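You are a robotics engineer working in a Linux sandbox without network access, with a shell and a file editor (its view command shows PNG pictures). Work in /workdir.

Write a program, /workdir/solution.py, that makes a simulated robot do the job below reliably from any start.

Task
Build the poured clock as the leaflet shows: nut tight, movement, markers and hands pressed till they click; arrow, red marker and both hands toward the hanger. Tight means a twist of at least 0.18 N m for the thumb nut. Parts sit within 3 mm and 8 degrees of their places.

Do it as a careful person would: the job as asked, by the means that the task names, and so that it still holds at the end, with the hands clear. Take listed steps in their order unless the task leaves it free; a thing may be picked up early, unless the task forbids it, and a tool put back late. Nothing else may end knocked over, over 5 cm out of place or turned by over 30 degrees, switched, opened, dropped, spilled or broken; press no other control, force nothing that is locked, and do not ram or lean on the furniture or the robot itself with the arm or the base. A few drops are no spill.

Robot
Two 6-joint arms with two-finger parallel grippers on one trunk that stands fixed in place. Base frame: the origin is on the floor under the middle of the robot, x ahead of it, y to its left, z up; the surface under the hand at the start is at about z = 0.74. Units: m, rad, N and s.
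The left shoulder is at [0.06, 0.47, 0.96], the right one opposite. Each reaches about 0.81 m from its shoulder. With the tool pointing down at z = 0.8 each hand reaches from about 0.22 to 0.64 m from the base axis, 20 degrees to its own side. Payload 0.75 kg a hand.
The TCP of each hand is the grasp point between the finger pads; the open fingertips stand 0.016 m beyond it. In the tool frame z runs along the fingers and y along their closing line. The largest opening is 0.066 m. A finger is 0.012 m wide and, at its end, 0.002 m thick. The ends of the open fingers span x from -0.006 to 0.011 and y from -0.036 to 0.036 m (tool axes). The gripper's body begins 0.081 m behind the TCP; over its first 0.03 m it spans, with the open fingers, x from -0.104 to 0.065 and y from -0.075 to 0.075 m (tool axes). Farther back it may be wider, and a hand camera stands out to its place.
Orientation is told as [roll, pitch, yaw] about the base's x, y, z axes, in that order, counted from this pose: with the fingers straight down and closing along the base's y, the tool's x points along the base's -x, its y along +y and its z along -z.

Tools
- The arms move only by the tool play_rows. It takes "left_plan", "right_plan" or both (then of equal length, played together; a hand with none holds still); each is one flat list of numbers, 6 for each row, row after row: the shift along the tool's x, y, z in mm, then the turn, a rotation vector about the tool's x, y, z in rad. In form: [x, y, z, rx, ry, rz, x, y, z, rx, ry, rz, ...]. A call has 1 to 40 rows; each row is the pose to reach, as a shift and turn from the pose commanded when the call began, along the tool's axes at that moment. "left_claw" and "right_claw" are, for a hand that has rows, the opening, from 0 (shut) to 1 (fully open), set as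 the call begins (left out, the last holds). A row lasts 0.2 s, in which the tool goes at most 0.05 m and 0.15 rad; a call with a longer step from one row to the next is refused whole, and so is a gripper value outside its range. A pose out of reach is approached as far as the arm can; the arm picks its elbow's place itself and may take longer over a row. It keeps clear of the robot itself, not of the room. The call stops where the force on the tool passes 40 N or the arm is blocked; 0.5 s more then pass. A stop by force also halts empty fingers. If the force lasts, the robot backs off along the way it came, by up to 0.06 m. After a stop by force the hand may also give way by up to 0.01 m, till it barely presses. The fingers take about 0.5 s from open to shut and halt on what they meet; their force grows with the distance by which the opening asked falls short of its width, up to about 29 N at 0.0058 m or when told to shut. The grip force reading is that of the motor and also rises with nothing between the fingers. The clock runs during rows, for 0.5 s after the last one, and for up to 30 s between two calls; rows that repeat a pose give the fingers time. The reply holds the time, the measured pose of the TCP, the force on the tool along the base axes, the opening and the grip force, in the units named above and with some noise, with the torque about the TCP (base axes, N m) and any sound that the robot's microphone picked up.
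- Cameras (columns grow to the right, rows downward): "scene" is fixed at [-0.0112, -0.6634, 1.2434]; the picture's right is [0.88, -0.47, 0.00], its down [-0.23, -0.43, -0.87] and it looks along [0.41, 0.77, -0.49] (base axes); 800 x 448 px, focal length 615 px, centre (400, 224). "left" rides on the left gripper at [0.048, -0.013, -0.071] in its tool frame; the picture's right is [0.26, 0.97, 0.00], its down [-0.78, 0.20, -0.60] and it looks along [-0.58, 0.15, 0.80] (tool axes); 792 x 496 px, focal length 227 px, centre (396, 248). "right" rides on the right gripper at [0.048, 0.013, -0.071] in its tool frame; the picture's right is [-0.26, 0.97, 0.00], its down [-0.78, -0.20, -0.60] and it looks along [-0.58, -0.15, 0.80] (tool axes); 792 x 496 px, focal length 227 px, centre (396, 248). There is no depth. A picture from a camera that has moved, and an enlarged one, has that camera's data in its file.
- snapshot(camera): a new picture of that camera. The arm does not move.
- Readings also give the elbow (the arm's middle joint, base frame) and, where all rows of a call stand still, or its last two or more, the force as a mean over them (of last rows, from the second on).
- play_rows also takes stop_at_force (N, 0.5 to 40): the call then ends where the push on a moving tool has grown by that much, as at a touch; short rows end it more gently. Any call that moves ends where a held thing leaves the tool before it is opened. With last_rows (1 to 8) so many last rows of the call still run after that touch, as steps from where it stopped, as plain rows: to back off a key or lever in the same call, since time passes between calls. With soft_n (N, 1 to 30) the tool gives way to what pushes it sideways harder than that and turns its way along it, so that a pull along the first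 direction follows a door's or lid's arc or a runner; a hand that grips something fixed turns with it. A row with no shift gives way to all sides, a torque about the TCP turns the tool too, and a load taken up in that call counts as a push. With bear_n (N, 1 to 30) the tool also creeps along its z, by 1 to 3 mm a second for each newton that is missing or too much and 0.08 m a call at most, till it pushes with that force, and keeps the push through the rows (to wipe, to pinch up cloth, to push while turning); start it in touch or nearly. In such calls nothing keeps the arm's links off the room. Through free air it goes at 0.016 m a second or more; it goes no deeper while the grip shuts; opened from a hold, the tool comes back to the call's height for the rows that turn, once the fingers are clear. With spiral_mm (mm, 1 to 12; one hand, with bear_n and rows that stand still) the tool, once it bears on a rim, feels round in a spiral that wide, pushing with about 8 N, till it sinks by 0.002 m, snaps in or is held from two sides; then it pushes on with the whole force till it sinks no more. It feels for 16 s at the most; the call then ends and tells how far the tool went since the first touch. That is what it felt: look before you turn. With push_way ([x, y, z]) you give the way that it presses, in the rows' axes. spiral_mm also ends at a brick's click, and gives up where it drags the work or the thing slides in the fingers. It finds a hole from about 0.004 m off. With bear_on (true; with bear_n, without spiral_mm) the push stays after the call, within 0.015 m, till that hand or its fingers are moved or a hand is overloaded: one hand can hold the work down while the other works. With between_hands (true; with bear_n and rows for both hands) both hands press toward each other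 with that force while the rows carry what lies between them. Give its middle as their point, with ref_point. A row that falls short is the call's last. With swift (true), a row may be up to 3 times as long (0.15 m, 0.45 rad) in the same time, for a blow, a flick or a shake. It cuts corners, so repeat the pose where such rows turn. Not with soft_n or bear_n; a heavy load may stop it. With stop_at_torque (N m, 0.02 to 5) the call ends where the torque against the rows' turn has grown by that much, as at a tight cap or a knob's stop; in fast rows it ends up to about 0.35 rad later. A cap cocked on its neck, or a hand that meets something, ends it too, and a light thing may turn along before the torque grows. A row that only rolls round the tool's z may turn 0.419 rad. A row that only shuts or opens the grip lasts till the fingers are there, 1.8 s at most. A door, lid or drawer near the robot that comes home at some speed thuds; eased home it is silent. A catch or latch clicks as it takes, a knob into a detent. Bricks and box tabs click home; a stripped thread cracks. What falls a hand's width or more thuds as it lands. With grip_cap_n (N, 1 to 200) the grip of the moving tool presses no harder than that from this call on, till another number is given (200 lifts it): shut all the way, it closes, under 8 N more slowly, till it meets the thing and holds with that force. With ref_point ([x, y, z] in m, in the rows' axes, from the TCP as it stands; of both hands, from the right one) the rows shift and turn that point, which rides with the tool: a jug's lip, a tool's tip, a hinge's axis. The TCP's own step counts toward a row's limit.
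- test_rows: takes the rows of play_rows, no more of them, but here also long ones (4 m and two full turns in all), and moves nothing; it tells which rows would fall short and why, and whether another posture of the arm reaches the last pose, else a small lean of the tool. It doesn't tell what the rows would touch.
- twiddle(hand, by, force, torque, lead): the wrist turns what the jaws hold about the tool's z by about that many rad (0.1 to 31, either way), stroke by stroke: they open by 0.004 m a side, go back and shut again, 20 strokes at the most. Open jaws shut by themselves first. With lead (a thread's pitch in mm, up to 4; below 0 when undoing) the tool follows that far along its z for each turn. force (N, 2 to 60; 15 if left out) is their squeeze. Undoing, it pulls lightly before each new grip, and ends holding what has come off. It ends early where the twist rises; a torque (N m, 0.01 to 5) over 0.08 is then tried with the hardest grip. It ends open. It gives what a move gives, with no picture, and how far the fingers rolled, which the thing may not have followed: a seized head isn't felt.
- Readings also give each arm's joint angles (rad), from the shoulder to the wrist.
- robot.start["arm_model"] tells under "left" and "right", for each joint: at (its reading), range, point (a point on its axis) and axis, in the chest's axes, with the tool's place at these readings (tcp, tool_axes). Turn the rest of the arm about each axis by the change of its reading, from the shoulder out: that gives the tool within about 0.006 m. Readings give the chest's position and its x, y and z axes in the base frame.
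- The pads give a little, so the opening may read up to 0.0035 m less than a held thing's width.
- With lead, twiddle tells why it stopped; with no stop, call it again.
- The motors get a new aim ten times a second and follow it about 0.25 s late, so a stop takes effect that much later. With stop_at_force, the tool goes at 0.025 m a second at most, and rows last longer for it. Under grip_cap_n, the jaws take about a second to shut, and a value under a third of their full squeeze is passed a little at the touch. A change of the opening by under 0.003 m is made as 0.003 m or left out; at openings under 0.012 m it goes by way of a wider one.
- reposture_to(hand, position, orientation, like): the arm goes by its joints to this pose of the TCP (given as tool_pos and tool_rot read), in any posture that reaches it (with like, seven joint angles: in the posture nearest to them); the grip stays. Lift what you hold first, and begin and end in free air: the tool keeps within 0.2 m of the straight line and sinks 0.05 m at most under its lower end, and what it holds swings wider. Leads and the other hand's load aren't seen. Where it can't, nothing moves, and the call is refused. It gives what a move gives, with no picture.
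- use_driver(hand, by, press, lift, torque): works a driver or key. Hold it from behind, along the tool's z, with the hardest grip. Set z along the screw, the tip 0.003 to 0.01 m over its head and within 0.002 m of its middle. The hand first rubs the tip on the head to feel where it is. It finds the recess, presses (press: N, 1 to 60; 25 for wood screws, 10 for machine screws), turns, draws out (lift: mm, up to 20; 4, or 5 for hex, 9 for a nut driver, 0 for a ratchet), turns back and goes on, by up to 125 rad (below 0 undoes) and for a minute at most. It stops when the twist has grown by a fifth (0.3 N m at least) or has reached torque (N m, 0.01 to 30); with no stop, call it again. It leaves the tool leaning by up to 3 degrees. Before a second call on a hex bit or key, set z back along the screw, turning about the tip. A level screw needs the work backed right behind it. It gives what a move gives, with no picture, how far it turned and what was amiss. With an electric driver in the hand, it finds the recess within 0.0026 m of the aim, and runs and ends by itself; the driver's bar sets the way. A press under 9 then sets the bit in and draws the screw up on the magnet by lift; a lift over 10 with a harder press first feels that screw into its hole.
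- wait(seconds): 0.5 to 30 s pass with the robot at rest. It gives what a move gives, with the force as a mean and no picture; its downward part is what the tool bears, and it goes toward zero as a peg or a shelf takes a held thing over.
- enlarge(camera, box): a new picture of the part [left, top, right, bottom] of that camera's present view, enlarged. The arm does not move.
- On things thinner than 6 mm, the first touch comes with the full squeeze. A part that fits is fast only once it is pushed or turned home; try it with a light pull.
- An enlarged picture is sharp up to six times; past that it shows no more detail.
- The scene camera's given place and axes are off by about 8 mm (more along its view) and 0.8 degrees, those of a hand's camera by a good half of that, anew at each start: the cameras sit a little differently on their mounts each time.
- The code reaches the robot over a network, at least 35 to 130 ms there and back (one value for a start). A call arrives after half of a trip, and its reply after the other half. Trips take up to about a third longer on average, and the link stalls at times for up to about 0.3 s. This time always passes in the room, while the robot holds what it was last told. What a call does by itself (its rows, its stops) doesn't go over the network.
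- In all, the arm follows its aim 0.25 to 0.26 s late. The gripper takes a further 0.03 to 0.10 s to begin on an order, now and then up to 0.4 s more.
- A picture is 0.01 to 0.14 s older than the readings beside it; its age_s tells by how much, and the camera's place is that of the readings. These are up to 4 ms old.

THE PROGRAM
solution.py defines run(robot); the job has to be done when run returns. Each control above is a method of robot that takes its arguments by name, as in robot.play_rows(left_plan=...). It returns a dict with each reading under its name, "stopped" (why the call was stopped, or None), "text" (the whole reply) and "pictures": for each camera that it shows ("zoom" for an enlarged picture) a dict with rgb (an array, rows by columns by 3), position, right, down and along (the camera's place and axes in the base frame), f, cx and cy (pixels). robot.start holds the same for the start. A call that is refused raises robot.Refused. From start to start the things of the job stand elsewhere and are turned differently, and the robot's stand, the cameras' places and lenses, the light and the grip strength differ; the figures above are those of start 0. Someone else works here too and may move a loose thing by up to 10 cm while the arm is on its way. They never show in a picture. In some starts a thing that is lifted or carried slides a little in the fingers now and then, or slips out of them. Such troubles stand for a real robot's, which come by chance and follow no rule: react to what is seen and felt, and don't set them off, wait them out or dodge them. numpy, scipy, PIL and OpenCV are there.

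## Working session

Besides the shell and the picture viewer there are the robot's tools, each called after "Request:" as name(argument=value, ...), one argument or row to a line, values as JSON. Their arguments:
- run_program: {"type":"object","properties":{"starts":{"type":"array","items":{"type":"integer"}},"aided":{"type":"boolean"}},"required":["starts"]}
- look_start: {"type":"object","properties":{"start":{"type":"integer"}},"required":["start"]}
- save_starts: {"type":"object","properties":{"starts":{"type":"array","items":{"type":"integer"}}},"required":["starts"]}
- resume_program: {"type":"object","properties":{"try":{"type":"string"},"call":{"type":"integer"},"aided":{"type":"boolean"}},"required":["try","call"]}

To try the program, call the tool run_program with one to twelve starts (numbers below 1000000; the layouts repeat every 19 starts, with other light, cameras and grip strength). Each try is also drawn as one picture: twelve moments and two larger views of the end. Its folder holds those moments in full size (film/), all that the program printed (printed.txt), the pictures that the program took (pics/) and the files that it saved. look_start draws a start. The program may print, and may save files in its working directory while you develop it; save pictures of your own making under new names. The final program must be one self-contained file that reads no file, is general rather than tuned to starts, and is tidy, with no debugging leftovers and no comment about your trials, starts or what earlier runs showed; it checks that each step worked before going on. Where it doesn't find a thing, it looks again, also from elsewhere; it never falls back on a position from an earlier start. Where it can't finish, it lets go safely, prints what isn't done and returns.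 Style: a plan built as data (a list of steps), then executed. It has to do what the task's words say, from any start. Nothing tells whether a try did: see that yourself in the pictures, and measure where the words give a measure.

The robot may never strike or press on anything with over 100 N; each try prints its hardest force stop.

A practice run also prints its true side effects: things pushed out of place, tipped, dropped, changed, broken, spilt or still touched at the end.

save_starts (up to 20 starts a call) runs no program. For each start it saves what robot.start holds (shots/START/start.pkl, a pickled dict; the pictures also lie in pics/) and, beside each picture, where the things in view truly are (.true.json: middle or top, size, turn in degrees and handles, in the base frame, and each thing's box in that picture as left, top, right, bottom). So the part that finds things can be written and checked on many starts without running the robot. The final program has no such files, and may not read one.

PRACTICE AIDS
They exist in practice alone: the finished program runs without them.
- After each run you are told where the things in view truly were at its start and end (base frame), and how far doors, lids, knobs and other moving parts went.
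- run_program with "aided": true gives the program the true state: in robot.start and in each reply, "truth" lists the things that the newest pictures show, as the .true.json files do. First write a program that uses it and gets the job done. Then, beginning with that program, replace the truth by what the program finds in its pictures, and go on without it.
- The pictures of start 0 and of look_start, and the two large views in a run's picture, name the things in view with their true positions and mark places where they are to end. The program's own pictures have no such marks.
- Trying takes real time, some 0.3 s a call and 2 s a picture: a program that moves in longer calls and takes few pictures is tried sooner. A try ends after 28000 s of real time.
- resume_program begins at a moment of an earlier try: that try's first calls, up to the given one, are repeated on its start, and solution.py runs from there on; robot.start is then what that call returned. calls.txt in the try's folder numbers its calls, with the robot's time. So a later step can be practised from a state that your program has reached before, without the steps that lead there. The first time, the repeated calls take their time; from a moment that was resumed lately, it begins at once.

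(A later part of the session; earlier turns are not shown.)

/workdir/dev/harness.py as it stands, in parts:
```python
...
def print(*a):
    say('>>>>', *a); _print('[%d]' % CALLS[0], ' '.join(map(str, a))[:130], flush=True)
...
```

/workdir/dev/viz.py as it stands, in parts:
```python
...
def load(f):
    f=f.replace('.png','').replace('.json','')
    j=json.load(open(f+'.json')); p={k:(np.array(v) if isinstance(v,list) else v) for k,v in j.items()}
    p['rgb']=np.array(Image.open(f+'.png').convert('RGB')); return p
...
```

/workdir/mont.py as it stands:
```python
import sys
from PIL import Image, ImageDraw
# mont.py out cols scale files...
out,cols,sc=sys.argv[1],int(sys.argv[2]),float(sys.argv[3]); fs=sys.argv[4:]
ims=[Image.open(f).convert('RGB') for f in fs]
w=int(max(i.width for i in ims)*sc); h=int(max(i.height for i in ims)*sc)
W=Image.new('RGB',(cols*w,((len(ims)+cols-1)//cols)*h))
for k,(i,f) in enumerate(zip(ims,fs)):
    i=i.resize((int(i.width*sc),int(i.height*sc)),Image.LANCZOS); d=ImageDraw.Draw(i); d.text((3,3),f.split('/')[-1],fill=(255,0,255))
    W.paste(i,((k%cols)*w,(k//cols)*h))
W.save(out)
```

```bash
cd /workdir && cat dev/harness.py dev/o.py && cat src/d2_things.py
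```

```text
# ======================= development harness =======================
import pickle, time, os, traceback, types, glob
np.set_printoptions(precision=4, suppress=True, linewidth=170)
CALLS = [0]
LOG = []
LAST = {}
LIMIT = [1100]
_link = Cell.link
def _dev_link(self, name, **a):
    r = _link(self, name, **a); CALLS[0] += 1
    if 'left_force' in r or 'right_force' in r: LAST['reply'] = r
    if 'clock' in r: LAST['clock'] = r['clock']
    if 'truth' in r and r['truth']: LAST['truth'] = r['truth']
    LAST['cell'] = self
    if LAST.get('clock', 0) > LIMIT[0]: print('TIME LIMIT'); raise _Stop
    if r.get('heard') or r.get('stopped'): say('   !!', name, r.get('heard'), r.get('stopped'))
    if 'out of reach' in r['text']: say('   !!', [l for l in r['text'].split('\n') if 'out of reach' in l])
    LOG.append((CALLS[0], name, a, {k: v for k, v in r.items() if k != 'pictures'}))
    return r
Cell.link = _dev_link
_print = print
_LOGF = [None]
def say(*a):
    if _LOGF[0] is None: _LOGF[0] = open('log.txt', 'w')
    _print('[%d %.0fs]' % (CALLS[0], LAST.get('clock', 0)), *a, flush=True, file=_LOGF[0])
def print(*a):
    say('>>>>', *a); _print('[%d]' % CALLS[0], ' '.join(map(str, a))[:130], flush=True)
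def mm(v): return np.round(np.asarray(v) / MM, 1)
def pg(a, b):
    d = gap(a, b); return '%s mm %s deg' % (mm(d[:3]), np.round(d[3:] / DEG, 1))
def pp(p): return '%s h%.1f t%.1f' % (mm(p[:3, 3]), heading(p) / DEG, tilt(p) / DEG)
def truth(name): return [(t['centre'], t['yaw'], t['tilt'], t['foot_top_z'], t['size']) for t in LAST.get('truth', []) if name in t['name']]
class _P(pickle.Pickler):
    def persistent_id(s, o):
        if o is s.robot: return 'robot'
        if isinstance(o, types.MethodType): return 'link'
        if isinstance(o, cv2.SIFT): return 'sift'
        if isinstance(o, type) and globals().get(o.__name__) is o and o.__module__ == Cell.__module__: return 'g:' + o.__name__
        if isinstance(o, Kind): return 'k:' + o.name
class _U(pickle.Unpickler):
    def persistent_load(s, i):
        if i == 'robot': return s.robot
        if i == 'link': return None
        if i == 'sift': return cv2.SIFT_create(1500)
        if i[:2] == 'k:': return next(k for k in KINDS if k.name == i[2:])
        return globals()[i[2:]]
def checkpoint(cell, name):
    with open('ck_%04d.pkl' % CALLS[0], 'wb') as f:
        p = _P(f); p.robot = cell.robot; p.dump((cell, CALLS[0], name))
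def restore(robot, run, call, now=None):
    with open(glob.glob('/workdir/runs/%s*/ck_%04d.pkl' % (run, call))[0], 'rb') as f:
        u = _U(f); u.robot = robot; cell, CALLS[0], name = u.load()
    for arm in cell.arms:
        arm.link = cell.link
        if arm.side + '_tool_pos' in robot.start: arm.take_reading(robot.start)
    if now: CALLS[0] = now
    if now:
        for arm in cell.arms: arm.command = None
    LAST['name'] = name
    return cell
def brief(r, side='left'):
    keep = [l for l in r['text'].split('\n') if not l.startswith(('left_', 'right_', 'chest', 'clock', 'left joints', 'right joints', 'truth'))]
    return 'F%s T%s w%.1f g%.0f %s' % (r[side + '_force'], r[side + '_ft_torque'], r[side + '_width'] / MM, r[side + '_gripper_force'], ' | '.join(keep)[:400])
def overlay(view, items, name=None):
    im = view.rgb.copy()
    for shape, local in items:
        P, N, _ = marks_of(view, shape, local)
        for u in view.pixels(apply(local, P)): cv2.circle(im, (int(u[0] * 8), int(u[1] * 8)), 7, (255, 0, 255), -1, cv2.LINE_AA, 3)
    cv2.imwrite('ov_%04d%s.jpg' % (CALLS[0], name or ''), im[..., ::-1])
_real_run = run
def run(robot):
    t = time.time()
    try: experiment(robot)
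    except Exception: say(traceback.format_exc()); _print(traceback.format_exc()[-400:])
    pickle.dump(LOG, open('log.pkl', 'wb')); pickle.dump(FOLLOW, open('follow.pkl', 'wb')); print('end; sim %.0f real %.0f s' % (LAST.get('clock', 0), time.time() - t))
FOLLOW = []
_follow = Arm.follow
def _dev_follow(self, path, opening=None, free=True, pause=0):
    if self.command is None: self.anchor()
    q0, w0 = self.joints.copy(), self.wander.copy()
    r = _follow(self, path, opening, free, pause)
    if self.command is None: return r
    c = self.chain.solve(self.command, self.joints)[0]
    FOLLOW.append(dict(call=CALLS[0], side=self.side, free=free, q0=q0, path=np.array(path), q=self.joints.copy(), c=c, sag=self.sag(self.joints), lever=self.rates_at(self.joints, [0, 0, -0.2])[2], w0=w0, pause=pause))
    return r
Arm.follow = _dev_follow

def after(owner, name):
    def deco(f):
        orig = globals()[name] if owner is None else getattr(owner, name)
        def g(*a, **k):
            r = orig(*a, **k); f(r, *a, **k); return r
        if owner is None: globals()[name] = g
        else: setattr(owner, name, g)
    return deco
def near_truth(pose, key=''):
    T = [t for t in LAST.get('truth', []) if key in t['name']]
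    if not T: return ''
    t = min(T, key=lambda t: length(np.array(t['centre'][:2]) - pose[:2, 3]))
    return '| true %s %s h%.0f t%.0f z%s' % (t['name'], t['centre'][:2], wrap((t['yaw'] + 90) * DEG) / DEG, t['tilt'], t['foot_top_z'])
def F(arm):
    r = LAST['reply']; return 'F%s w%.1f' % (r[arm.side + '_force'], arm.opening / MM)
def rel(what, arm):
    load = LAST['cell'].load; seat = LAST.get('seat')
    if load and seat is not None: say('      %-8s' % what, mm(load.pose[:3, 3] - seat[:3, 3]), 'tilt %.1f h%.1f' % (tilt(load.pose) / DEG, wrap(heading(load.pose) - heading(seat)) / DEG), F(arm))
_feel = feel_in
def feel_in(load, seat, *a):
    LAST['seat'] = seat; r = _feel(load, seat, *a); say('    PECK', load.name, r); return r
after(Arm, 'line_up')(lambda r, arm, *a: rel('lined', arm))
after(Arm, 'lower')(lambda r, arm, g, p, b: rel('lower %.0f' % (b / MM), arm))
after(Arm, 'push')(lambda r, arm, p, *f, **k: rel('push %.0f' % max(f), arm))
_refit = Load.refit
def _dev_refit(self, view):
    before = self.held
    try: s = _refit(self, view)
    except Trouble: overlay(view, [(self.shape, inverse(self.arm.mount) @ self.held)], 'bad'); raise
    say('    refit', pg(before, self.held), 'q%.2f n%d' % (s.quality, s.count)); overlay(view, [(self.shape, s.local)]); return s
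Load.refit = _dev_refit
_find = Pattern.find
def _dev_find(self, view, guess, *a):
    s = _find(self, view, guess, *a); say('    dial', s and '%s | %s n%d' % (pp(s.pose), pg(guess, s.pose), s.count)); return s
Pattern.find = _dev_find
after(None, 'approach')(lambda r, arm, guess, *a: say('   located', pp(r), 'moved', mm(r[:3, 3] - guess[:3, 3]), near_truth(r)))
_take = take
def take(arm, grasp, *a, **k):
    try: _take(arm, grasp, *a, **k)
    finally: say('   take', pg(grasp, arm.tool), F(arm))
after(None, 'plan_hold')(lambda h, *a: say('   hold', h.arm.side, 'pitch %.0f first %.0f last %.0f cost %.1f' % (h.pitch / DEG, h.first / DEG, h.last / DEG, h.cost)))
after(None, 'survey')(lambda r, cell, spot, *a: say('   survey', spot, [(k.name[:8], *(int(v) for v in mm(p[:3, 3])), int(tilt(p) / DEG)) for k, p in cell.parts]))
after(None, 'look_at_nut')(lambda r, cell, *a: say('   nut', mm(r - cell.dial[:3, 3]), 'twist', cell.left.twist))
after(None, 'nip_up')(lambda r, arm, f: say('   nip', r, 'friction', f, 'twists', [l[3]['left_ft_torque'][2] for l in LOG[-10:] if 'left_ft_torque' in l[3]]))
after(None, 'tray_edge')(lambda r, cell: say('   edge', r))
after(None, 'dial_lies_right')(lambda r, cell: say('   checked dial', r, pg(raised(cell.case, FACE), cell.dial), truth('dial'), truth('case')))
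after(None, 'find_mount')(lambda r, v, n: say('   mount', pg(n, r[0]), 'q%.2f' % r[1]))
after(None, 'calibrate')(lambda r, cell, arm, *a: say('   errors', arm.side, np.round(arm.errors[:9] * 1e3, 1)))
after(None, 'fit_case')(lambda s, v, p: say('   fit_case', s and '%s q%.2f n%d' % (pp(s.pose), s.quality, s.count), s and near_truth(s.pose, 'case')))
after(None, 'fit_movement')(lambda s, v, p: say('   fit_movement', s and '%s q%.2f n%d' % (pp(s.pose), s.quality, s.count), s and near_truth(s.pose, 'movem')))
after(None, 'fit_dial')(lambda s, v, p: say('   fit_dial', s and '%s q%.2f n%d' % (pp(s.pose), s.quality, s.count), s and near_truth(s.pose, 'dial')))
after(Cell, 'recover')(lambda r, cell: say('   recovered'))
_carry = carry_out
STOP = [None]
class _Stop(Exception): pass
def carry_out(cell, name, *a):
    names = [s[0] for s in PLAN]
    if name in names:
        k = names.index(name)
        if CALLS[0]: checkpoint(cell, k)
        if STOP[0] is not None and k >= STOP[0]: raise _Stop
        say('==== STEP', k, name); LAST['seat'] = None
    return _carry(cell, name, *a)
def go_on(cell, first, stop=None):
    STOP[0] = stop
    try:
        for step in PLAN[first:]:
            if not carry_out(cell, *step): say('FAILED'); break
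        for arm in cell.arms: cell.park(arm)
    except _Stop: pass
def resume(robot, run, call, stop=None):
    cell = restore(robot, run, call); go_on(cell, LAST['name'], stop)
def full(robot, stop=None):
    STOP[0] = stop
    try: _real_run(robot)
    except _Stop: pass


def dump(tag, view, **k):
    d = dict(jpg=cv2.imencode('.jpg', view.rgb, [cv2.IMWRITE_JPEG_QUALITY, 96])[1], focal=view.focal, centre=view.centre, opening=view.opening, mount=view.arm.mount, tool=view.tool, **k)
    pickle.dump(d, open('dump_%s_%04d.pkl' % (tag, CALLS[0]), 'wb'))
_spot = spot_part
def spot_part(cell, view, kind, place, lifts=(0,)):
    r = _spot(cell, view, kind, place, lifts); seat = cell.dial @ frame(place=place)
    q = max(fit_placed(view, shaded(kind.shape), raised(seat, l * MM), [0.8, 0.8, 3, 1, 1, 4], 2 * MM).quality for l in lifts)
    say('   spot', kind.name, None if r is None else pg(seat, r), 'q%.2f' % q, near_truth(seat, kind.name.split()[-1]))
    if kind is not NUT or r is None: dump('spot', view, dial=cell.dial, kind=kind.name, place=place)
    return r
_refit2 = Load.refit
def _dump_refit(self, view):
    if self.name != 'movement': dump('refit', view, held=self.held, taken=self.taken, kind=self.name, dial=LAST['cell'].dial)
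    return _refit2(self, view)
Load.refit = _dump_refit
_press_on = press_on
def press_on(cell, arm, top, opening, *forces):
    say('    PRESS ON', arm.side, 'pitch %.0f' % (np.arccos(-arm.tool[2, 2]) / DEG), mm(top)); LAST['top'] = top
    _press_on(cell, arm, top, opening, *forces); LAST['top'] = None
def _rel2(what, arm, point):
    if LAST.get('top') is not None: say('      %-8s' % what, mm(apply(arm.tool, point) - LAST['top']), F(arm))
after(Arm, 'lower')(lambda r, arm, g, p, b: _rel2('lower', arm, p))
after(Arm, 'push')(lambda r, arm, p, *f, **k: _rel2('push %.0f' % max(f), arm, p))
after(Cell, 'choose')(lambda r, cell, name, *a: say('   chose', name, r))
after(None, 'carry_dial')(lambda r, cell, *a, **k: say('      dial to seat', pg(raised(cell.case, FACE), cell.dial)))

DROPS = {}
_move = Arm.move
def _dev_move(self, *goals, **k):
    cell = LAST.get('cell'); load = cell and cell.load
    if load and load.arm is self and DROPS.get(load.name) and length((goals[-1] - self.tool)[:2, 3]) > 0.08:
        path = self.path_through(goals, k.get('pace', 0.04)); share = DROPS[load.name].pop(0)
        start = self.tool; far = np.array([length((self.tool_at(q) - start)[:2, 3]) for q in path])
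        n = max(int(np.searchsorted(far, share * far[-1])), 1)
        self.follow(path[:n]); say('   INJECTED DROP', load.name, share, pp(load.pose))
        self.follow(path[n:n + 2] or path[-1:], opening=load.width + 0.012); self.grip(0)
        raise Trouble('injected drop')
    return _move(self, *goals, **k)
Arm.move = _dev_move
after(None, 'tip_back')(lambda r, cell, kind, pose: say('   TIPPED BACK', kind.name, pp(pose), near_truth(pose, kind.name.split()[-1])))
import glob, json, sys, time
from PIL import Image
exec(''.join(open(f).read() for f in sorted(glob.glob('/workdir/src/*.py'))))
np.set_printoptions(precision=4, suppress=True, linewidth=170)
class FA:
    def __init__(s, pose, side, opening, fix):
        d = 1 if side == 'left' else -1
        R = Rotation.from_matrix(np.array([[0.26 * d, .97, 0], [-.78, .2 * d, -.6], [-.58, .15 * d, .8]]).T).as_matrix()
        s.mount = frame(R, [0.048, -0.013 * d, -0.071]); s.opening = opening; s.joints = None; s.t = fix(pose) @ inverse(s.mount); s.side = side
    def tool_at(s, j): return s.t
def pv(f, side='left', opening=0.066, fix=lambda p: p):
    f = f.replace('.png', ''); j = json.load(open(f + '.json')); j['rgb'] = np.array(Image.open(f + '.png').convert('RGB'))
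    return View(j, FA(picture_pose(j), side, opening, fix))
def mm(v): return np.round(np.asarray(v) / MM, 1)
def pp(p): return '%s h%.1f t%.1f' % (mm(p[:3, 3]), heading(p) / DEG, tilt(p) / DEG)
def draw(view, items, name):
    im = view.rgb.copy()
    for shape, local in items:
        P, N, _ = marks_of(view, shape, local)
        for u in view.pixels(apply(local, P)): cv2.circle(im, (int(u[0] * 8), int(u[1] * 8)), 7, (255, 0, 255), -1, cv2.LINE_AA, 3)
    cv2.imwrite(name, im[..., ::-1])

# ---------------------------------------------------------------- the other things

TABLE = 0.740
TRAY = 0.744
NEAR_EDGE = 0.2
STAND_FACE = 0.7945
CASE_FLOOR = 8 * MM
CASE_RIM = 26 * MM
FACE = 32 * MM
FULL_GRIP = 200


def rounded_box(middle, half, height, radius):
    ball = np.vstack([ring(radius * np.cos(a), radius * np.sin(a), 12) for a in np.linspace(-np.pi / 2, np.pi / 2, 5)])
    corners = block((middle - half + radius, middle + half - radius), (radius - half, half - radius), (radius, height - radius))
    return (corners[:, None] + ball).reshape(-1, 3)


def off_notch(points, eye):
    return np.abs(np.arctan2(points[:, 1], points[:, 0])) > 0.16


def marker_shape(radius, tone):
    dome = np.vstack([ring(radius * np.cos(a), 9 + 1.5 * np.sin(a)) for a in (0, 0.4, 0.8, 1.2)])
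    return [Piece(drum(radius, 0, 9), ANY, marks=48), Piece(dome, tone, marks=48)]


def blade(root, shoulder, widest, tip):
    return Piece([[x, side * y, 1.5] for x, y in ((0, root), (shoulder, widest), (tip, 0)) for side in (1, -1)], LIGHT, marks=70)


CASE_ROUND = [Piece(drum(75, 0, 26, 72), WARM, False, 100, off_notch), Piece(ring(66, 26, 72), DARK, False, 70, off_notch)]
HANGER = [Piece(block((70, 122), (-11, 11), (3,)), WARM, False, 60, lambda points, eye: points[:, 0] > 84)]
CRADLE = [Piece(block((-36.4, 26.4), (side * 28.6, side * 31.4), (14.7,)), LIGHT, False, 40) for side in (1, -1)] + [
    Piece(block((end * 28.6 - 5, end * 31.4 - 5), (side * 14.2, side * 28), (14.7,)), LIGHT, False, 16,
          lambda points, eye: np.abs(points[:, 1]) < 27) for side in (1, -1) for end in (1, -1)]
CASE_OUTSIDE = HANGER + [Piece(drum(74.5, 0, 26, 72), marks=0)] + CASE_ROUND
CASE = CASE_OUTSIDE + CRADLE
SPINDLE = [Piece(drum(3.7, 18, 31.5, 16), WARM, marks=24), Piece(drum(3.4, 31.5, 38.5, 16), WARM, marks=20),
           Piece(drum(2.65, 38.5, 47.6, 16), ANY, marks=24),
           Piece(np.vstack([drum(1.75, 47.6, 52.1, 16), ring(0.9, 53.6, 16)]), ANY, marks=16)]
MOVEMENT = [Piece(rounded_box(-5, 28, 18, 2.5), DARK, marks=100),
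            Piece([[11.6, 7.4, 18], [11.6, -7.4, 18], [21.8, 0, 18]], RED, False, 36)] + SPINDLE


def case_places(view, centre, half):
    plan = Plan(view, centre + 0.02 * UP, half, 3 * MM)
    return [place - 0.02 * UP for place in plan.discs(np.clip(plan.colours @ WARM, 0.1, 0.65), 75 * MM, 0.12, 0.4)]


def fit_case(view, place):
    seen = fit_placed(view, CASE_ROUND[:1], level(place), [15, 15, 4, 1, 1, 1], 15 * MM)
    seen = fit_placed(view, CASE_ROUND, seen.pose, [5, 5, 4, 1, 1, 1], 4 * MM)
    local, warmth = best_heading(view, seen.local, block((96, 106, 116), (-8, -4, 0, 4, 8), (3,)), WARM)
    seen = fit_placed(view, CASE, view.pose @ local, [3, 3, 3, 1, 1, 3], 2.5 * MM)
    return seen if warmth > 0.25 and seen.quality > 0.5 and seen.count > 100 else None


def movement_places(view, centre, half):
    plan = Plan(view, centre + 0.014 * UP, half, 2 * MM)
    return [place - 0.014 * UP for place in plan.discs(plan.colours @ DARK, 29 * MM, 0.3, 0.6, 1.6) if place[0] > NEAR_EDGE]


def fit_movement(view, place):
    """The movement by its red arrow and its outline, level or aslant, or None."""
    spots = np.mgrid[-42:43:1.5, -42:43:1.5, 18:19].reshape(3, -1).T
    colours, shown = colours_at(view, inverse(view.pose) @ level(place), spots)
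    red = shown & (colours @ RED > 0.6) & (colours[:, 1] - colours[:, 2] < 0.4)
    if red.sum() < 5:
        return None
    arrow = np.median(spots[red], 0) * [MM, MM, 0]
    for spread, slants, turns in (([5, 5, 4, 1, 1, 20], [np.zeros(3)], np.arange(-7, 8)),
                                  ([9, 9, 12, 10, 10, 20], [0.3 * way(k * np.pi / 3) for k in range(6)], np.arange(-2, 3))):
        fits = []
        for angle, slant in itertools.product(bearing(arrow) + 0.4 * turns, slants):
            guess = frame(turn(slant), place + arrow + length(slant) * 0.03 * UP) @ level(-15 * MM * way(angle), angle)
            seen = fit_placed(view, MOVEMENT[:2], guess, spread, 8 * MM)
            fits.append(fit_placed(view, MOVEMENT, seen.pose, np.array(spread) * [0.6, 0.6, 0.7, 1, 1, 0.25], 1.5 * MM))
        seen = max(fits, key=lambda fit: fit.quality)
        if seen.quality > 0.6 and seen.count > 70:
            return seen
    return None


class Kind:
    """A kind of small part: its shape, its size (mm) and the tone by which it stands out."""

    def __init__(self, name, shape, radius, height, tone, least, looks_right, grip=3, pointed=False):
        self.name, self.shape, self.radius, self.height = name, shape, radius * MM, height * MM
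        self.tone, self.least, self.looks_right, self.pointed = tone, least, looks_right, pointed
        self.grip, self.squeeze = grip * MM, FULL_GRIP if height > 5 else 8
        self.hull = Piece(np.vstack([piece.corners for piece in shape[pointed:]]) / MM, ANY, marks=80)

    def places(self, plan, faintest=1.0):
        return plan.discs(plan.colours @ self.tone, self.radius, faintest * self.least, 0.7, 1.8)

    def colour_fits(self, sighting):
        level_seen = self.height * (1 if tilt(sighting.pose) < 10 * DEG else 0.5)
        (top, shown), (ground, bare) = (colours_at(sighting.view, sighting.local, ring(share * self.radius / MM, height / MM, 16))
                                        for share, height in ((0.7, level_seen), (2.0, 0.0)))
        if shown.sum() < 4 or bare.sum() < 4:
            return False
        colour = np.median(top[shown], 0)
        return self.looks_right(colour, colour @ LIGHT - np.median(ground[bare] @ LIGHT))

    def fit(self, view, guess, slack):
        """The part standing near a guessed pose, or None."""
        seen = fit_placed(view, self.shape[self.pointed:], guess, [slack / MM, slack / MM, 3, 1, 1, 10], slack)
        pose = seen.pose
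        if self.pointed:
            spots = block(np.arange(14, 38, 3), (-2, 0, 2), (1.5,))
            pose = view.pose @ best_heading(view, seen.local, spots, LIGHT)[0]
        seen = fit_placed(view, self.shape, pose, [2, 2, 2, 0.7, 0.7, 6], 1.2 * MM)
        return seen if seen.quality > 0.6 and seen.count > 25 and self.colour_fits(seen) else None

    def fit_fallen(self, view, middle):
        """The part lying on its side or aslant, with its middle near a point, or None."""
        fits = []
        for slant, k in itertools.product((0.5, np.pi / 2), range(8)):
            guess = frame(turn(slant * way(k * np.pi / 4)), middle) @ frame(place=-self.height / 2 * UP)
            seen = fit_placed(view, [self.hull], guess, [5, 5, 4, 15, 15, 15], 4 * MM)
            fits.append(fit_placed(view, [self.hull], seen.pose, [2, 2, 2, 5, 5, 5], 1.2 * MM))
        seen = max(fits, key=lambda fit: fit.quality)
        return seen if seen.quality > 0.7 and seen.count > 40 and self.colour_fits(seen) else None


def is_white(colour, lighter):
    return abs(colour @ WARM) < 0.3 and lighter > -0.15


def is_brass(colour, lighter):
    return colour[1] - colour[2] > 0.4 and colour[0] - colour[1] < 0.5


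def is_red(colour, lighter):
    return colour[0] - colour[1] > 0.5


def is_black(colour, lighter):
    return abs(colour @ WARM) < 0.3 and lighter < -0.25


WASHER = Kind("rubber washer", [Piece(drum(14, 0, 4), DARK, marks=72)], 14, 4, DARK, 0.3, is_black, 0.5)
NUT = Kind("thumb nut", [Piece(drum(12.7, 0, 9), ANY, marks=60), Piece(ring(12.7, 9), WARM, marks=60), Piece(ring(4.3, 9), ANY, False, 24)],
           13, 9, WARM, 0.3, is_brass, 5.5)
RED_MARKER = Kind("red marker", marker_shape(8.5, RED), 8.5, 9, RED, 0.35, is_red)
BRASS_MARKER = Kind("brass marker", marker_shape(8.5, WARM), 8.5, 9, WARM, 0.3, is_brass)
WHITE_MARKER = Kind("white marker", marker_shape(6.5, LIGHT), 6.5, 9, LIGHT, 0.06, is_white)
HOUR_HAND = Kind("hour hand", [blade(3.5, 34.3, 5.5, 47.7), Piece(drum(9, 0, 8.5), ANY, marks=48),
                               Piece(ring(9, 8.5), LIGHT, marks=48), Piece(ring(2.8, 8.5), DARK, False, 16)],
                 9, 8.5, LIGHT, 0.06, is_white, pointed=True)
MINUTE_HAND = Kind("minute hand", [blade(4, 49.5, 4, 68.7), Piece(drum(7, 0, 8.7), ANY, marks=48),
                                   Piece(np.vstack([ring(7, 8.7), ring(5.6, 10.2)]), WARM, marks=48)],
                   7, 9, WARM, 0.25, is_brass, pointed=True)
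KINDS = [WASHER, NUT, RED_MARKER, BRASS_MARKER, HOUR_HAND, MINUTE_HAND, WHITE_MARKER]


def parts_in(view, kinds, centre, half, fallen=None):
    """The small parts that stand round a centre, as (kind, pose) pairs; those of one kind may have fallen over."""
    def is_new(place):
        return all(length(place[:2] - pose[:2, 3]) > kind.radius + 3 * MM for kind, pose in kept)

    plan = Plan(view, centre + 11 * MM * UP, half, 1.25 * MM)
    found = [(kind, kind.fit(view, level(top - kind.height * UP), 4 * MM)) for kind in kinds for top in kind.places(plan)[:25]]
    kept = []
    for kind, seen in sorted((pair for pair in found if pair[1]), key=lambda pair: -pair[1].quality):
        if is_new(seen.pose[:3, 3]):
            kept.append((kind, level_at(seen.pose)))
    for middle in [place for place in fallen.places(plan, 0.5) if is_new(place)][:6] if fallen else []:
        seen = fallen.fit_fallen(view, middle)
        if seen and is_new(seen.pose[:3, 3]):
            kept.append((fallen, resting(seen.pose)))
    return kept
```

```bash
cd /workdir && sed -n '/STEP 4/,$p' runs/037_start44/log.txt | cut -c1-220 | head -90; ls runs/037_start44/pics | tr '\n' ' ' | cut -c1-1500; ls runs/037_start44/film
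```

```text
[73 96s] ==== STEP 4 lay the dial on the case
[77 101s]     dial [482.  287.5 795.6] h2.4 t0.1 | [ 0.6 -0.4  1.1] mm [-0.1 -0.1 -0. ] deg n280
[79 102s]     dial [482.3 287.7 795.7] h2.5 t0.1 | [0.2 0.2 0.1] mm [0.  0.  0.1] deg n241
[79 102s]    located [482.3 287.7 795.7] h2.5 t0.1 moved [ 0.8 -0.2  1.2] | true poured dial [0.481, 0.302] h4 t0 z[0.784, 0.801]
[82 106s]    take [-0.3 -0.7 -0.4] mm [ 0.2  0.1 -0.4] deg F[0.5, 0.9, 0.2] w25.2
[84 107s]     dial [484.1 286.9 830.3] h2.1 t0.7 | [ 1.4 -0.8 -0.1] mm [ 0.1 -0.1 -0. ] deg n219
[84 107s]       dial to seat [147.  307.8  60.4] mm [  0.3  -0.6 -28.1] deg
[85 110s]    !! play_rows None stopped in row 10 (left hand): the held thing left the tool; the commanded pose is now the measured one
[85 110s] >>>> lay the dial on the case: stopped in row 10 (left hand): the held thing left the tool; the commanded pose is now the measured one
[88 113s]    recovered
[90 116s]     dial None
[94 119s]     dial [412.2  71.7 762. ] h14.4 t10.1 | [ -0.1   6.2 -10. ] mm [-6.5  7.8 12.7] deg n491
[94 119s]    checked dial False [75.1 92.6 -7.9] mm [ -8.2   6.  -15.3] deg [([0.418, 0.084, 0.761], -73.0, 10, [0.728, 0.794], [0.2, 0.2, 0.017])] [([0.365, 0.001, 0.753], -59.0, 0, [0.74, 0.766], [0.15, 0.197, 0.026])]
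[94 119s]    chose dial 8
[96 124s]     dial [414.1  72.6 762.1] h14.7 t10.2 | [1.9 0.9 0.1] mm [-0.2 -0.1  0.4] deg n283
[98 125s]     dial [414.   72.8 762.3] h14.8 t10.2 | [-0.1  0.3  0.2] mm [-0.  0.  0.] deg n254
[98 125s]    located [414.   72.8 762.3] h14.8 t10.2 moved [1.7 1.1 0.3] | true poured dial [0.418, 0.084] h17 t10 z[0.728, 0.794]
[102 129s]    take [ 0.6 -0.3 -0.4] mm [0.1 0.  0. ] deg F[-2.7, 1.1, -0.6] w38.3
[102 129s] >>>> lay the dial on the case: the fingers missed what they were to take
[104 132s]    recovered
[106 136s]     dial [410.1  69.8 762.7] h10.6 t10.4 | [-3.9 -3.   0.4] mm [-7.7  7.  -3.7] deg n423
[106 136s]    checked dial False [72.9 90.7 -7.2] mm [ -8.6   5.9 -19. ] deg [([0.416, 0.082, 0.761], -77.0, 10, [0.728, 0.795], [0.2, 0.2, 0.017])] [([0.365, 0.001, 0.753], -59.0, 0, [0.74, 0.766], [0.15, 0.197, 0.026])
[106 136s]    chose dial 7
[108 142s]     dial [410.9  71.  762.2] h10.9 t10.4 | [ 0.9  1.2 -0.6] mm [-0.1 -0.1  0.3] deg n294
[110 143s]     dial [411.2  71.2 762.4] h10.9 t10.4 | [0.2 0.2 0.3] mm [0. 0. 0.] deg n268
[111 144s]    located [411.2  71.2 762.4] h10.9 t10.4 moved [ 1.1  1.4 -0.3] | true poured dial [0.416, 0.082] h13 t10 z[0.728, 0.795]
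[117 150s]    take [ 0.6 -1.5  0.3] mm [-0.4  0.2  0.6] deg F[1.6, -1.8, -0.6] w38.3
[117 150s] >>>> lay the dial on the case: the fingers missed what they were to take
[119 152s]    recovered
[121 157s]     dial [413.   76.5 761.7] h15.6 t9.9 | [ 1.8  5.4 -0.7] mm [-7.1  6.9  5.1] deg n418
[121 157s]    checked dial False [75.8 97.4 -8.2] mm [ -8.2   5.7 -14.1] deg [([0.418, 0.089, 0.761], -72.0, 10, [0.728, 0.793], [0.2, 0.2, 0.017])] [([0.365, 0.001, 0.753], -59.0, 0, [0.74, 0.766], [0.15, 0.197, 0.026])
[121 157s]    chose dial 5
[123 159s]     dial [413.   77.  760.9] h15.7 t10.1 | [ 0.   0.5 -0.8] mm [-0.2  0.1  0.1] deg n307
[125 161s]     dial [413.1  77.4 761. ] h15.8 t10.1 | [0.1 0.3 0.1] mm [ 0.  -0.   0.1] deg n280
[125 161s]    located [413.1  77.4 761. ] h15.8 t10.1 moved [ 0.2  0.8 -0.7] | true poured dial [0.418, 0.089] h18 t10 z[0.728, 0.793]
[129 165s]    take [0.9 0.6 0.3] mm [-0.1 -0.1  0.1] deg F[-1.1, 2.8, -1.0] w38.3
[129 165s] >>>> lay the dial on the case: the fingers missed what they were to take
[131 167s]    recovered
[133 169s]     dial [414.2  71.7 761.9] h12.2 t10.0 | [ 1.1 -5.6  0.9] mm [-7.4  6.7 -3.1] deg n413
[133 169s]    checked dial False [77.1 92.6 -8. ] mm [ -8.2   5.8 -17.5] deg [([0.42, 0.084, 0.761], -75.0, 10, [0.728, 0.793], [0.2, 0.2, 0.017])] [([0.364, -0.001, 0.753], -59.0, 0, [0.74, 0.766], [0.15, 0.197, 0.026])
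[133 169s]    chose dial 8
[135 174s]     dial [415.5  72.5 761.8] h12.5 t10.1 | [ 1.3  0.8 -0.1] mm [-0.2 -0.1  0.3] deg n284
[137 175s]     dial [416.   72.8 762.1] h12.5 t10.0 | [0.5 0.2 0.3] mm [-0.  -0.1  0.1] deg n257
[137 175s]    located [416.   72.8 762.1] h12.5 t10.0 moved [1.8 1.1 0.2] | true poured dial [0.42, 0.084] h15 t10 z[0.728, 0.793]
[142 180s]    take [ 0.5  0.6 -0.4] mm [ 0.5  0.2 -0.1] deg F[0.5, 0.4, -1.9] w38.3
[142 180s] >>>> lay the dial on the case: the fingers missed what they were to take
[144 183s]    recovered
[146 186s]     dial [410.4  68.8 762.8] h7.9 t10.2 | [-5.6 -4.   0.8] mm [-7.7  6.8 -4.2] deg n409
[146 186s]    checked dial False [73.2 89.7 -7. ] mm [ -8.7   5.6 -21.8] deg [([0.416, 0.081, 0.761], -80.0, 10, [0.728, 0.795], [0.2, 0.2, 0.017])] [([0.364, -0.001, 0.753], -59.0, 0, [0.74, 0.766], [0.15, 0.197, 0.026]
[146 186s]    chose dial 7
[148 192s]     dial [411.3  69.9 761.9] h8.3 t10.2 | [ 1.   1.1 -0.9] mm [-0.  -0.1  0.5] deg n304
[150 194s]     dial [411.7  70.  762.1] h8.3 t10.2 | [0.3 0.1 0.2] mm [-0.1 -0.1 -0. ] deg n277
[150 194s]    located [411.7  70.  762.1] h8.3 t10.2 moved [ 1.3  1.2 -0.7] | true poured dial [0.416, 0.081] h10 t10 z[0.728, 0.795]
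[155 199s]    take [ 0.4 -0.4 -0.5] mm [ 0.3  0.2 -0.1] deg F[1.4, -1.9, -0.9] w38.3
[155 199s] >>>> lay the dial on the case: the fingers missed what they were to take
[157 201s]    recovered
[157 201s] >>>> Not done: lay the dial on the case; bring the arms into line; slip on the washer; slip on the thumb nut; tighten the thumb nut; press on the red marker; press on the brass marker at 9; press on the brass 
[158 207s] >>>> end; sim 207 real 324 s
000_left.json 000_left.png 000_right.json 000_right.png 000_scene.json 000_scene.png 006_left.json 006_left.png 008_zoom.json 008_zoom.png 010_left.json 010_left.png 013_left.json 013_left.png 016_left.json 016_left.png 019_zoom.json 019_zoom.png 021_left.json 021_left.png 023_zoom.json 023_zoom.png 026_zoom.json 026_zoom.png 028_zoom.json 028_zoom.png 031_left.json 031_left.png 033_left.json 033_left.png 036_left.json 036_left.png 047_zoom.json 047_zoom.png 049_left.json 049_left.png 051_zoom.json 051_zoom.png 054_zoom.json 054_zoom.png 056_zoom.json 056_zoom.png 058_zoom.json 058_zoom.png 066_left.json 066_left.png 071_left.json 071_left.png 090_zoom.json 090_zoom.png 093_left.json 093_left.png 095_left.json 095_left.png 101_left.json 101_left.png 108_zoom.json 108_zoom.png 110_left.json 110_left.png 112_zoom.json 112_zoom.png 115_left.json 115_left.png 117_left.json 117_left.png 126_zoom.json 126_zoom.png 129_left.json 129_left.png 131_left.json 131_left.png 143_zoom.json 143_zoom.png 146_left.json 146_left.png 148_left.json 148_left.png 157_zoom.json 157_zoom.png 159_left.json 159_left.png 161_left.json 161_left.png 171_zoom.json 171_zoom.png 174_left.json 174_left.png 176_left.json 176_left.png 
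00_0s.png
01_21s.png
02_33s.png
03_54s.png
04_67s.png
05_83s.png
06_95s.png
07_113s.png
08_130s.png
09_159s.png
10_178s.png
11_207s.png
```

```bash
cd /workdir && cat src/d1_dial.py | head -60
```

```text
# ---------------------------------------------------------------- searching a plane

class Plan:
    """A view redrawn as seen from straight above, on a square patch of a level plane."""

    def __init__(self, view, centre, half, step):
        ticks = np.arange(-half, half + step / 2, step)
        self.step = step
        self.points = centre + np.stack([*np.meshgrid(ticks, ticks), np.zeros((len(ticks),) * 2)], -1)
        seen = apply(inverse(view.pose), self.points)
        self.valid = view.shows(seen.reshape(-1, 3), margin=1.5 * MM).reshape(seen.shape[:2])
        self.colours = np.log(sample(view.softened(step / length(seen[len(ticks) // 2, len(ticks) // 2])), view.pixels(seen)) + 12)

    def excess(self, tone):
        """By how much each point shows a tone more than most do."""
        values = self.colours @ tone
        return values - np.median(values[self.valid] if self.valid.any() else values)

    def mean(self, values, inner, outer):
        """Mean of the values over a ring round each point, and the share of that ring that is seen."""
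        size = int(outer / self.step) + 1
        radii = np.hypot(*np.mgrid[-size:size + 1, -size:size + 1]) * self.step
        kernel = ((radii >= inner) & (radii <= outer)).astype(np.float32)
        total, share = (cv2.filter2D(layer.astype(np.float32), -1, kernel / kernel.sum(), borderType=cv2.BORDER_CONSTANT)
                        for layer in (values * self.valid, self.valid))
        return total / np.maximum(share, 1e-3), share

    def discs(self, values, radius, least, seen_share=0.5, around=1.35):
        """Centres of discs in which the values exceed those around, the clearest first."""
        inside, share = self.mean(values, 0, 0.9 * radius)
        outside, rim_share = self.mean(values, 1.05 * radius, around * radius)
        score = np.where((share > seen_share) & (rim_share > 0.6 * seen_share), (inside - outside) * np.minimum(1, 0.7 + share / 2), 0)
        width = 2 * int(radius / self.step) + 1
        peaks = (score > least) & (score >= cv2.dilate(score, np.ones((width, width), np.uint8)))
        return self.points[peaks][np.argsort(-score[peaks])]


def colours_at(view, pose, points):
    """Logarithmic colours at points (mm) of a thing whose pose in the camera's frame is given, and which are seen."""
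    seen = apply(pose, np.asarray(points) * MM)
    return np.log(sample(view.image, view.pixels(seen)) + 12), view.shows(seen)


def best_heading(view, pose, spots, tone, count=180):
    """Turns a thing about its axis to where its spots show the tone most; also tells how clearly."""
    angles = np.arange(count) * 2 * np.pi / count
    colours, shown = colours_at(view, pose, np.vstack([spots @ turn_z(a).T for a in angles]))
    values, shown = (colours @ tone).reshape(count, -1), shown.reshape(count, -1)
    if not shown.any():
        return pose, 0.0
    scores = np.where(shown, values - np.median(values[shown]), 0).mean(1)
    scores = (scores + np.roll(scores, 1) + np.roll(scores, -1)) / 3
    return pose @ frame(turn_z(angles[scores.argmax()])), scores.max()


def ring(radius, height, count=36, at=(0.0, 0.0)):
    angles = np.arange(count) * 2 * np.pi / count
    return np.c_[at[0] + radius * np.cos(angles), at[1] + radius * np.sin(angles), np.full(count, float(height))]
```

```bash
cd /workdir && python3 mont.py pics/m.png 2 1.0 runs/037_start44/film/08_130s.png runs/037_start44/film/09_159s.png runs/037_start44/pics/117_left.png runs/037_start44/pics/148_left.png && python3 - <<'E'
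import pickle
L=pickle.load(open('runs/037_start44/log.pkl','rb'))
for n,name,a,r in L:
    if 95<=n<=104:
        print(n,name,{k:(v if 'plan' not in k else len(v)//6) for k,v in a.items()}, r.get('left_width'), r.get('left_gripper_force'), r.get('left_force'))
E
```

```text
95 play_rows {'left_plan': 17, 'left_claw': 0.5454545454545454} 0.036 0.0 [1.0, -1.3, 3.4]
96 snapshot {'camera': 'left'} None None None
97 play_rows {'left_plan': 1, 'left_claw': 0.5454545454545454} 0.036 0.1 [-0.3, -1.7, 2.3]
98 snapshot {'camera': 'left'} None None None
99 play_rows {'left_plan': 2} 0.036 0.1 [-0.5, -1.2, 3.1]
100 play_rows {'left_plan': 1} 0.036 0.0 [-2.5, 2.5, -1.6]
101 play_rows {'left_plan': 1, 'grip_cap_n': 200, 'left_claw': 0.0} 0.0223 33.2 [-1.2, 1.6, -0.3]
102 play_rows {'left_plan': 1, 'left_claw': 0.5757575757575758} 0.0383 0.1 [-2.7, 1.1, -0.6]
103 play_rows {'left_plan': 1, 'left_claw': 0.7318181818181818} 0.0484 0.1 [-1.5, 2.6, 0.4]
104 play_rows {'left_plan': 5} 0.0484 0.0 [-0.2, 0.0, -4.6]
```

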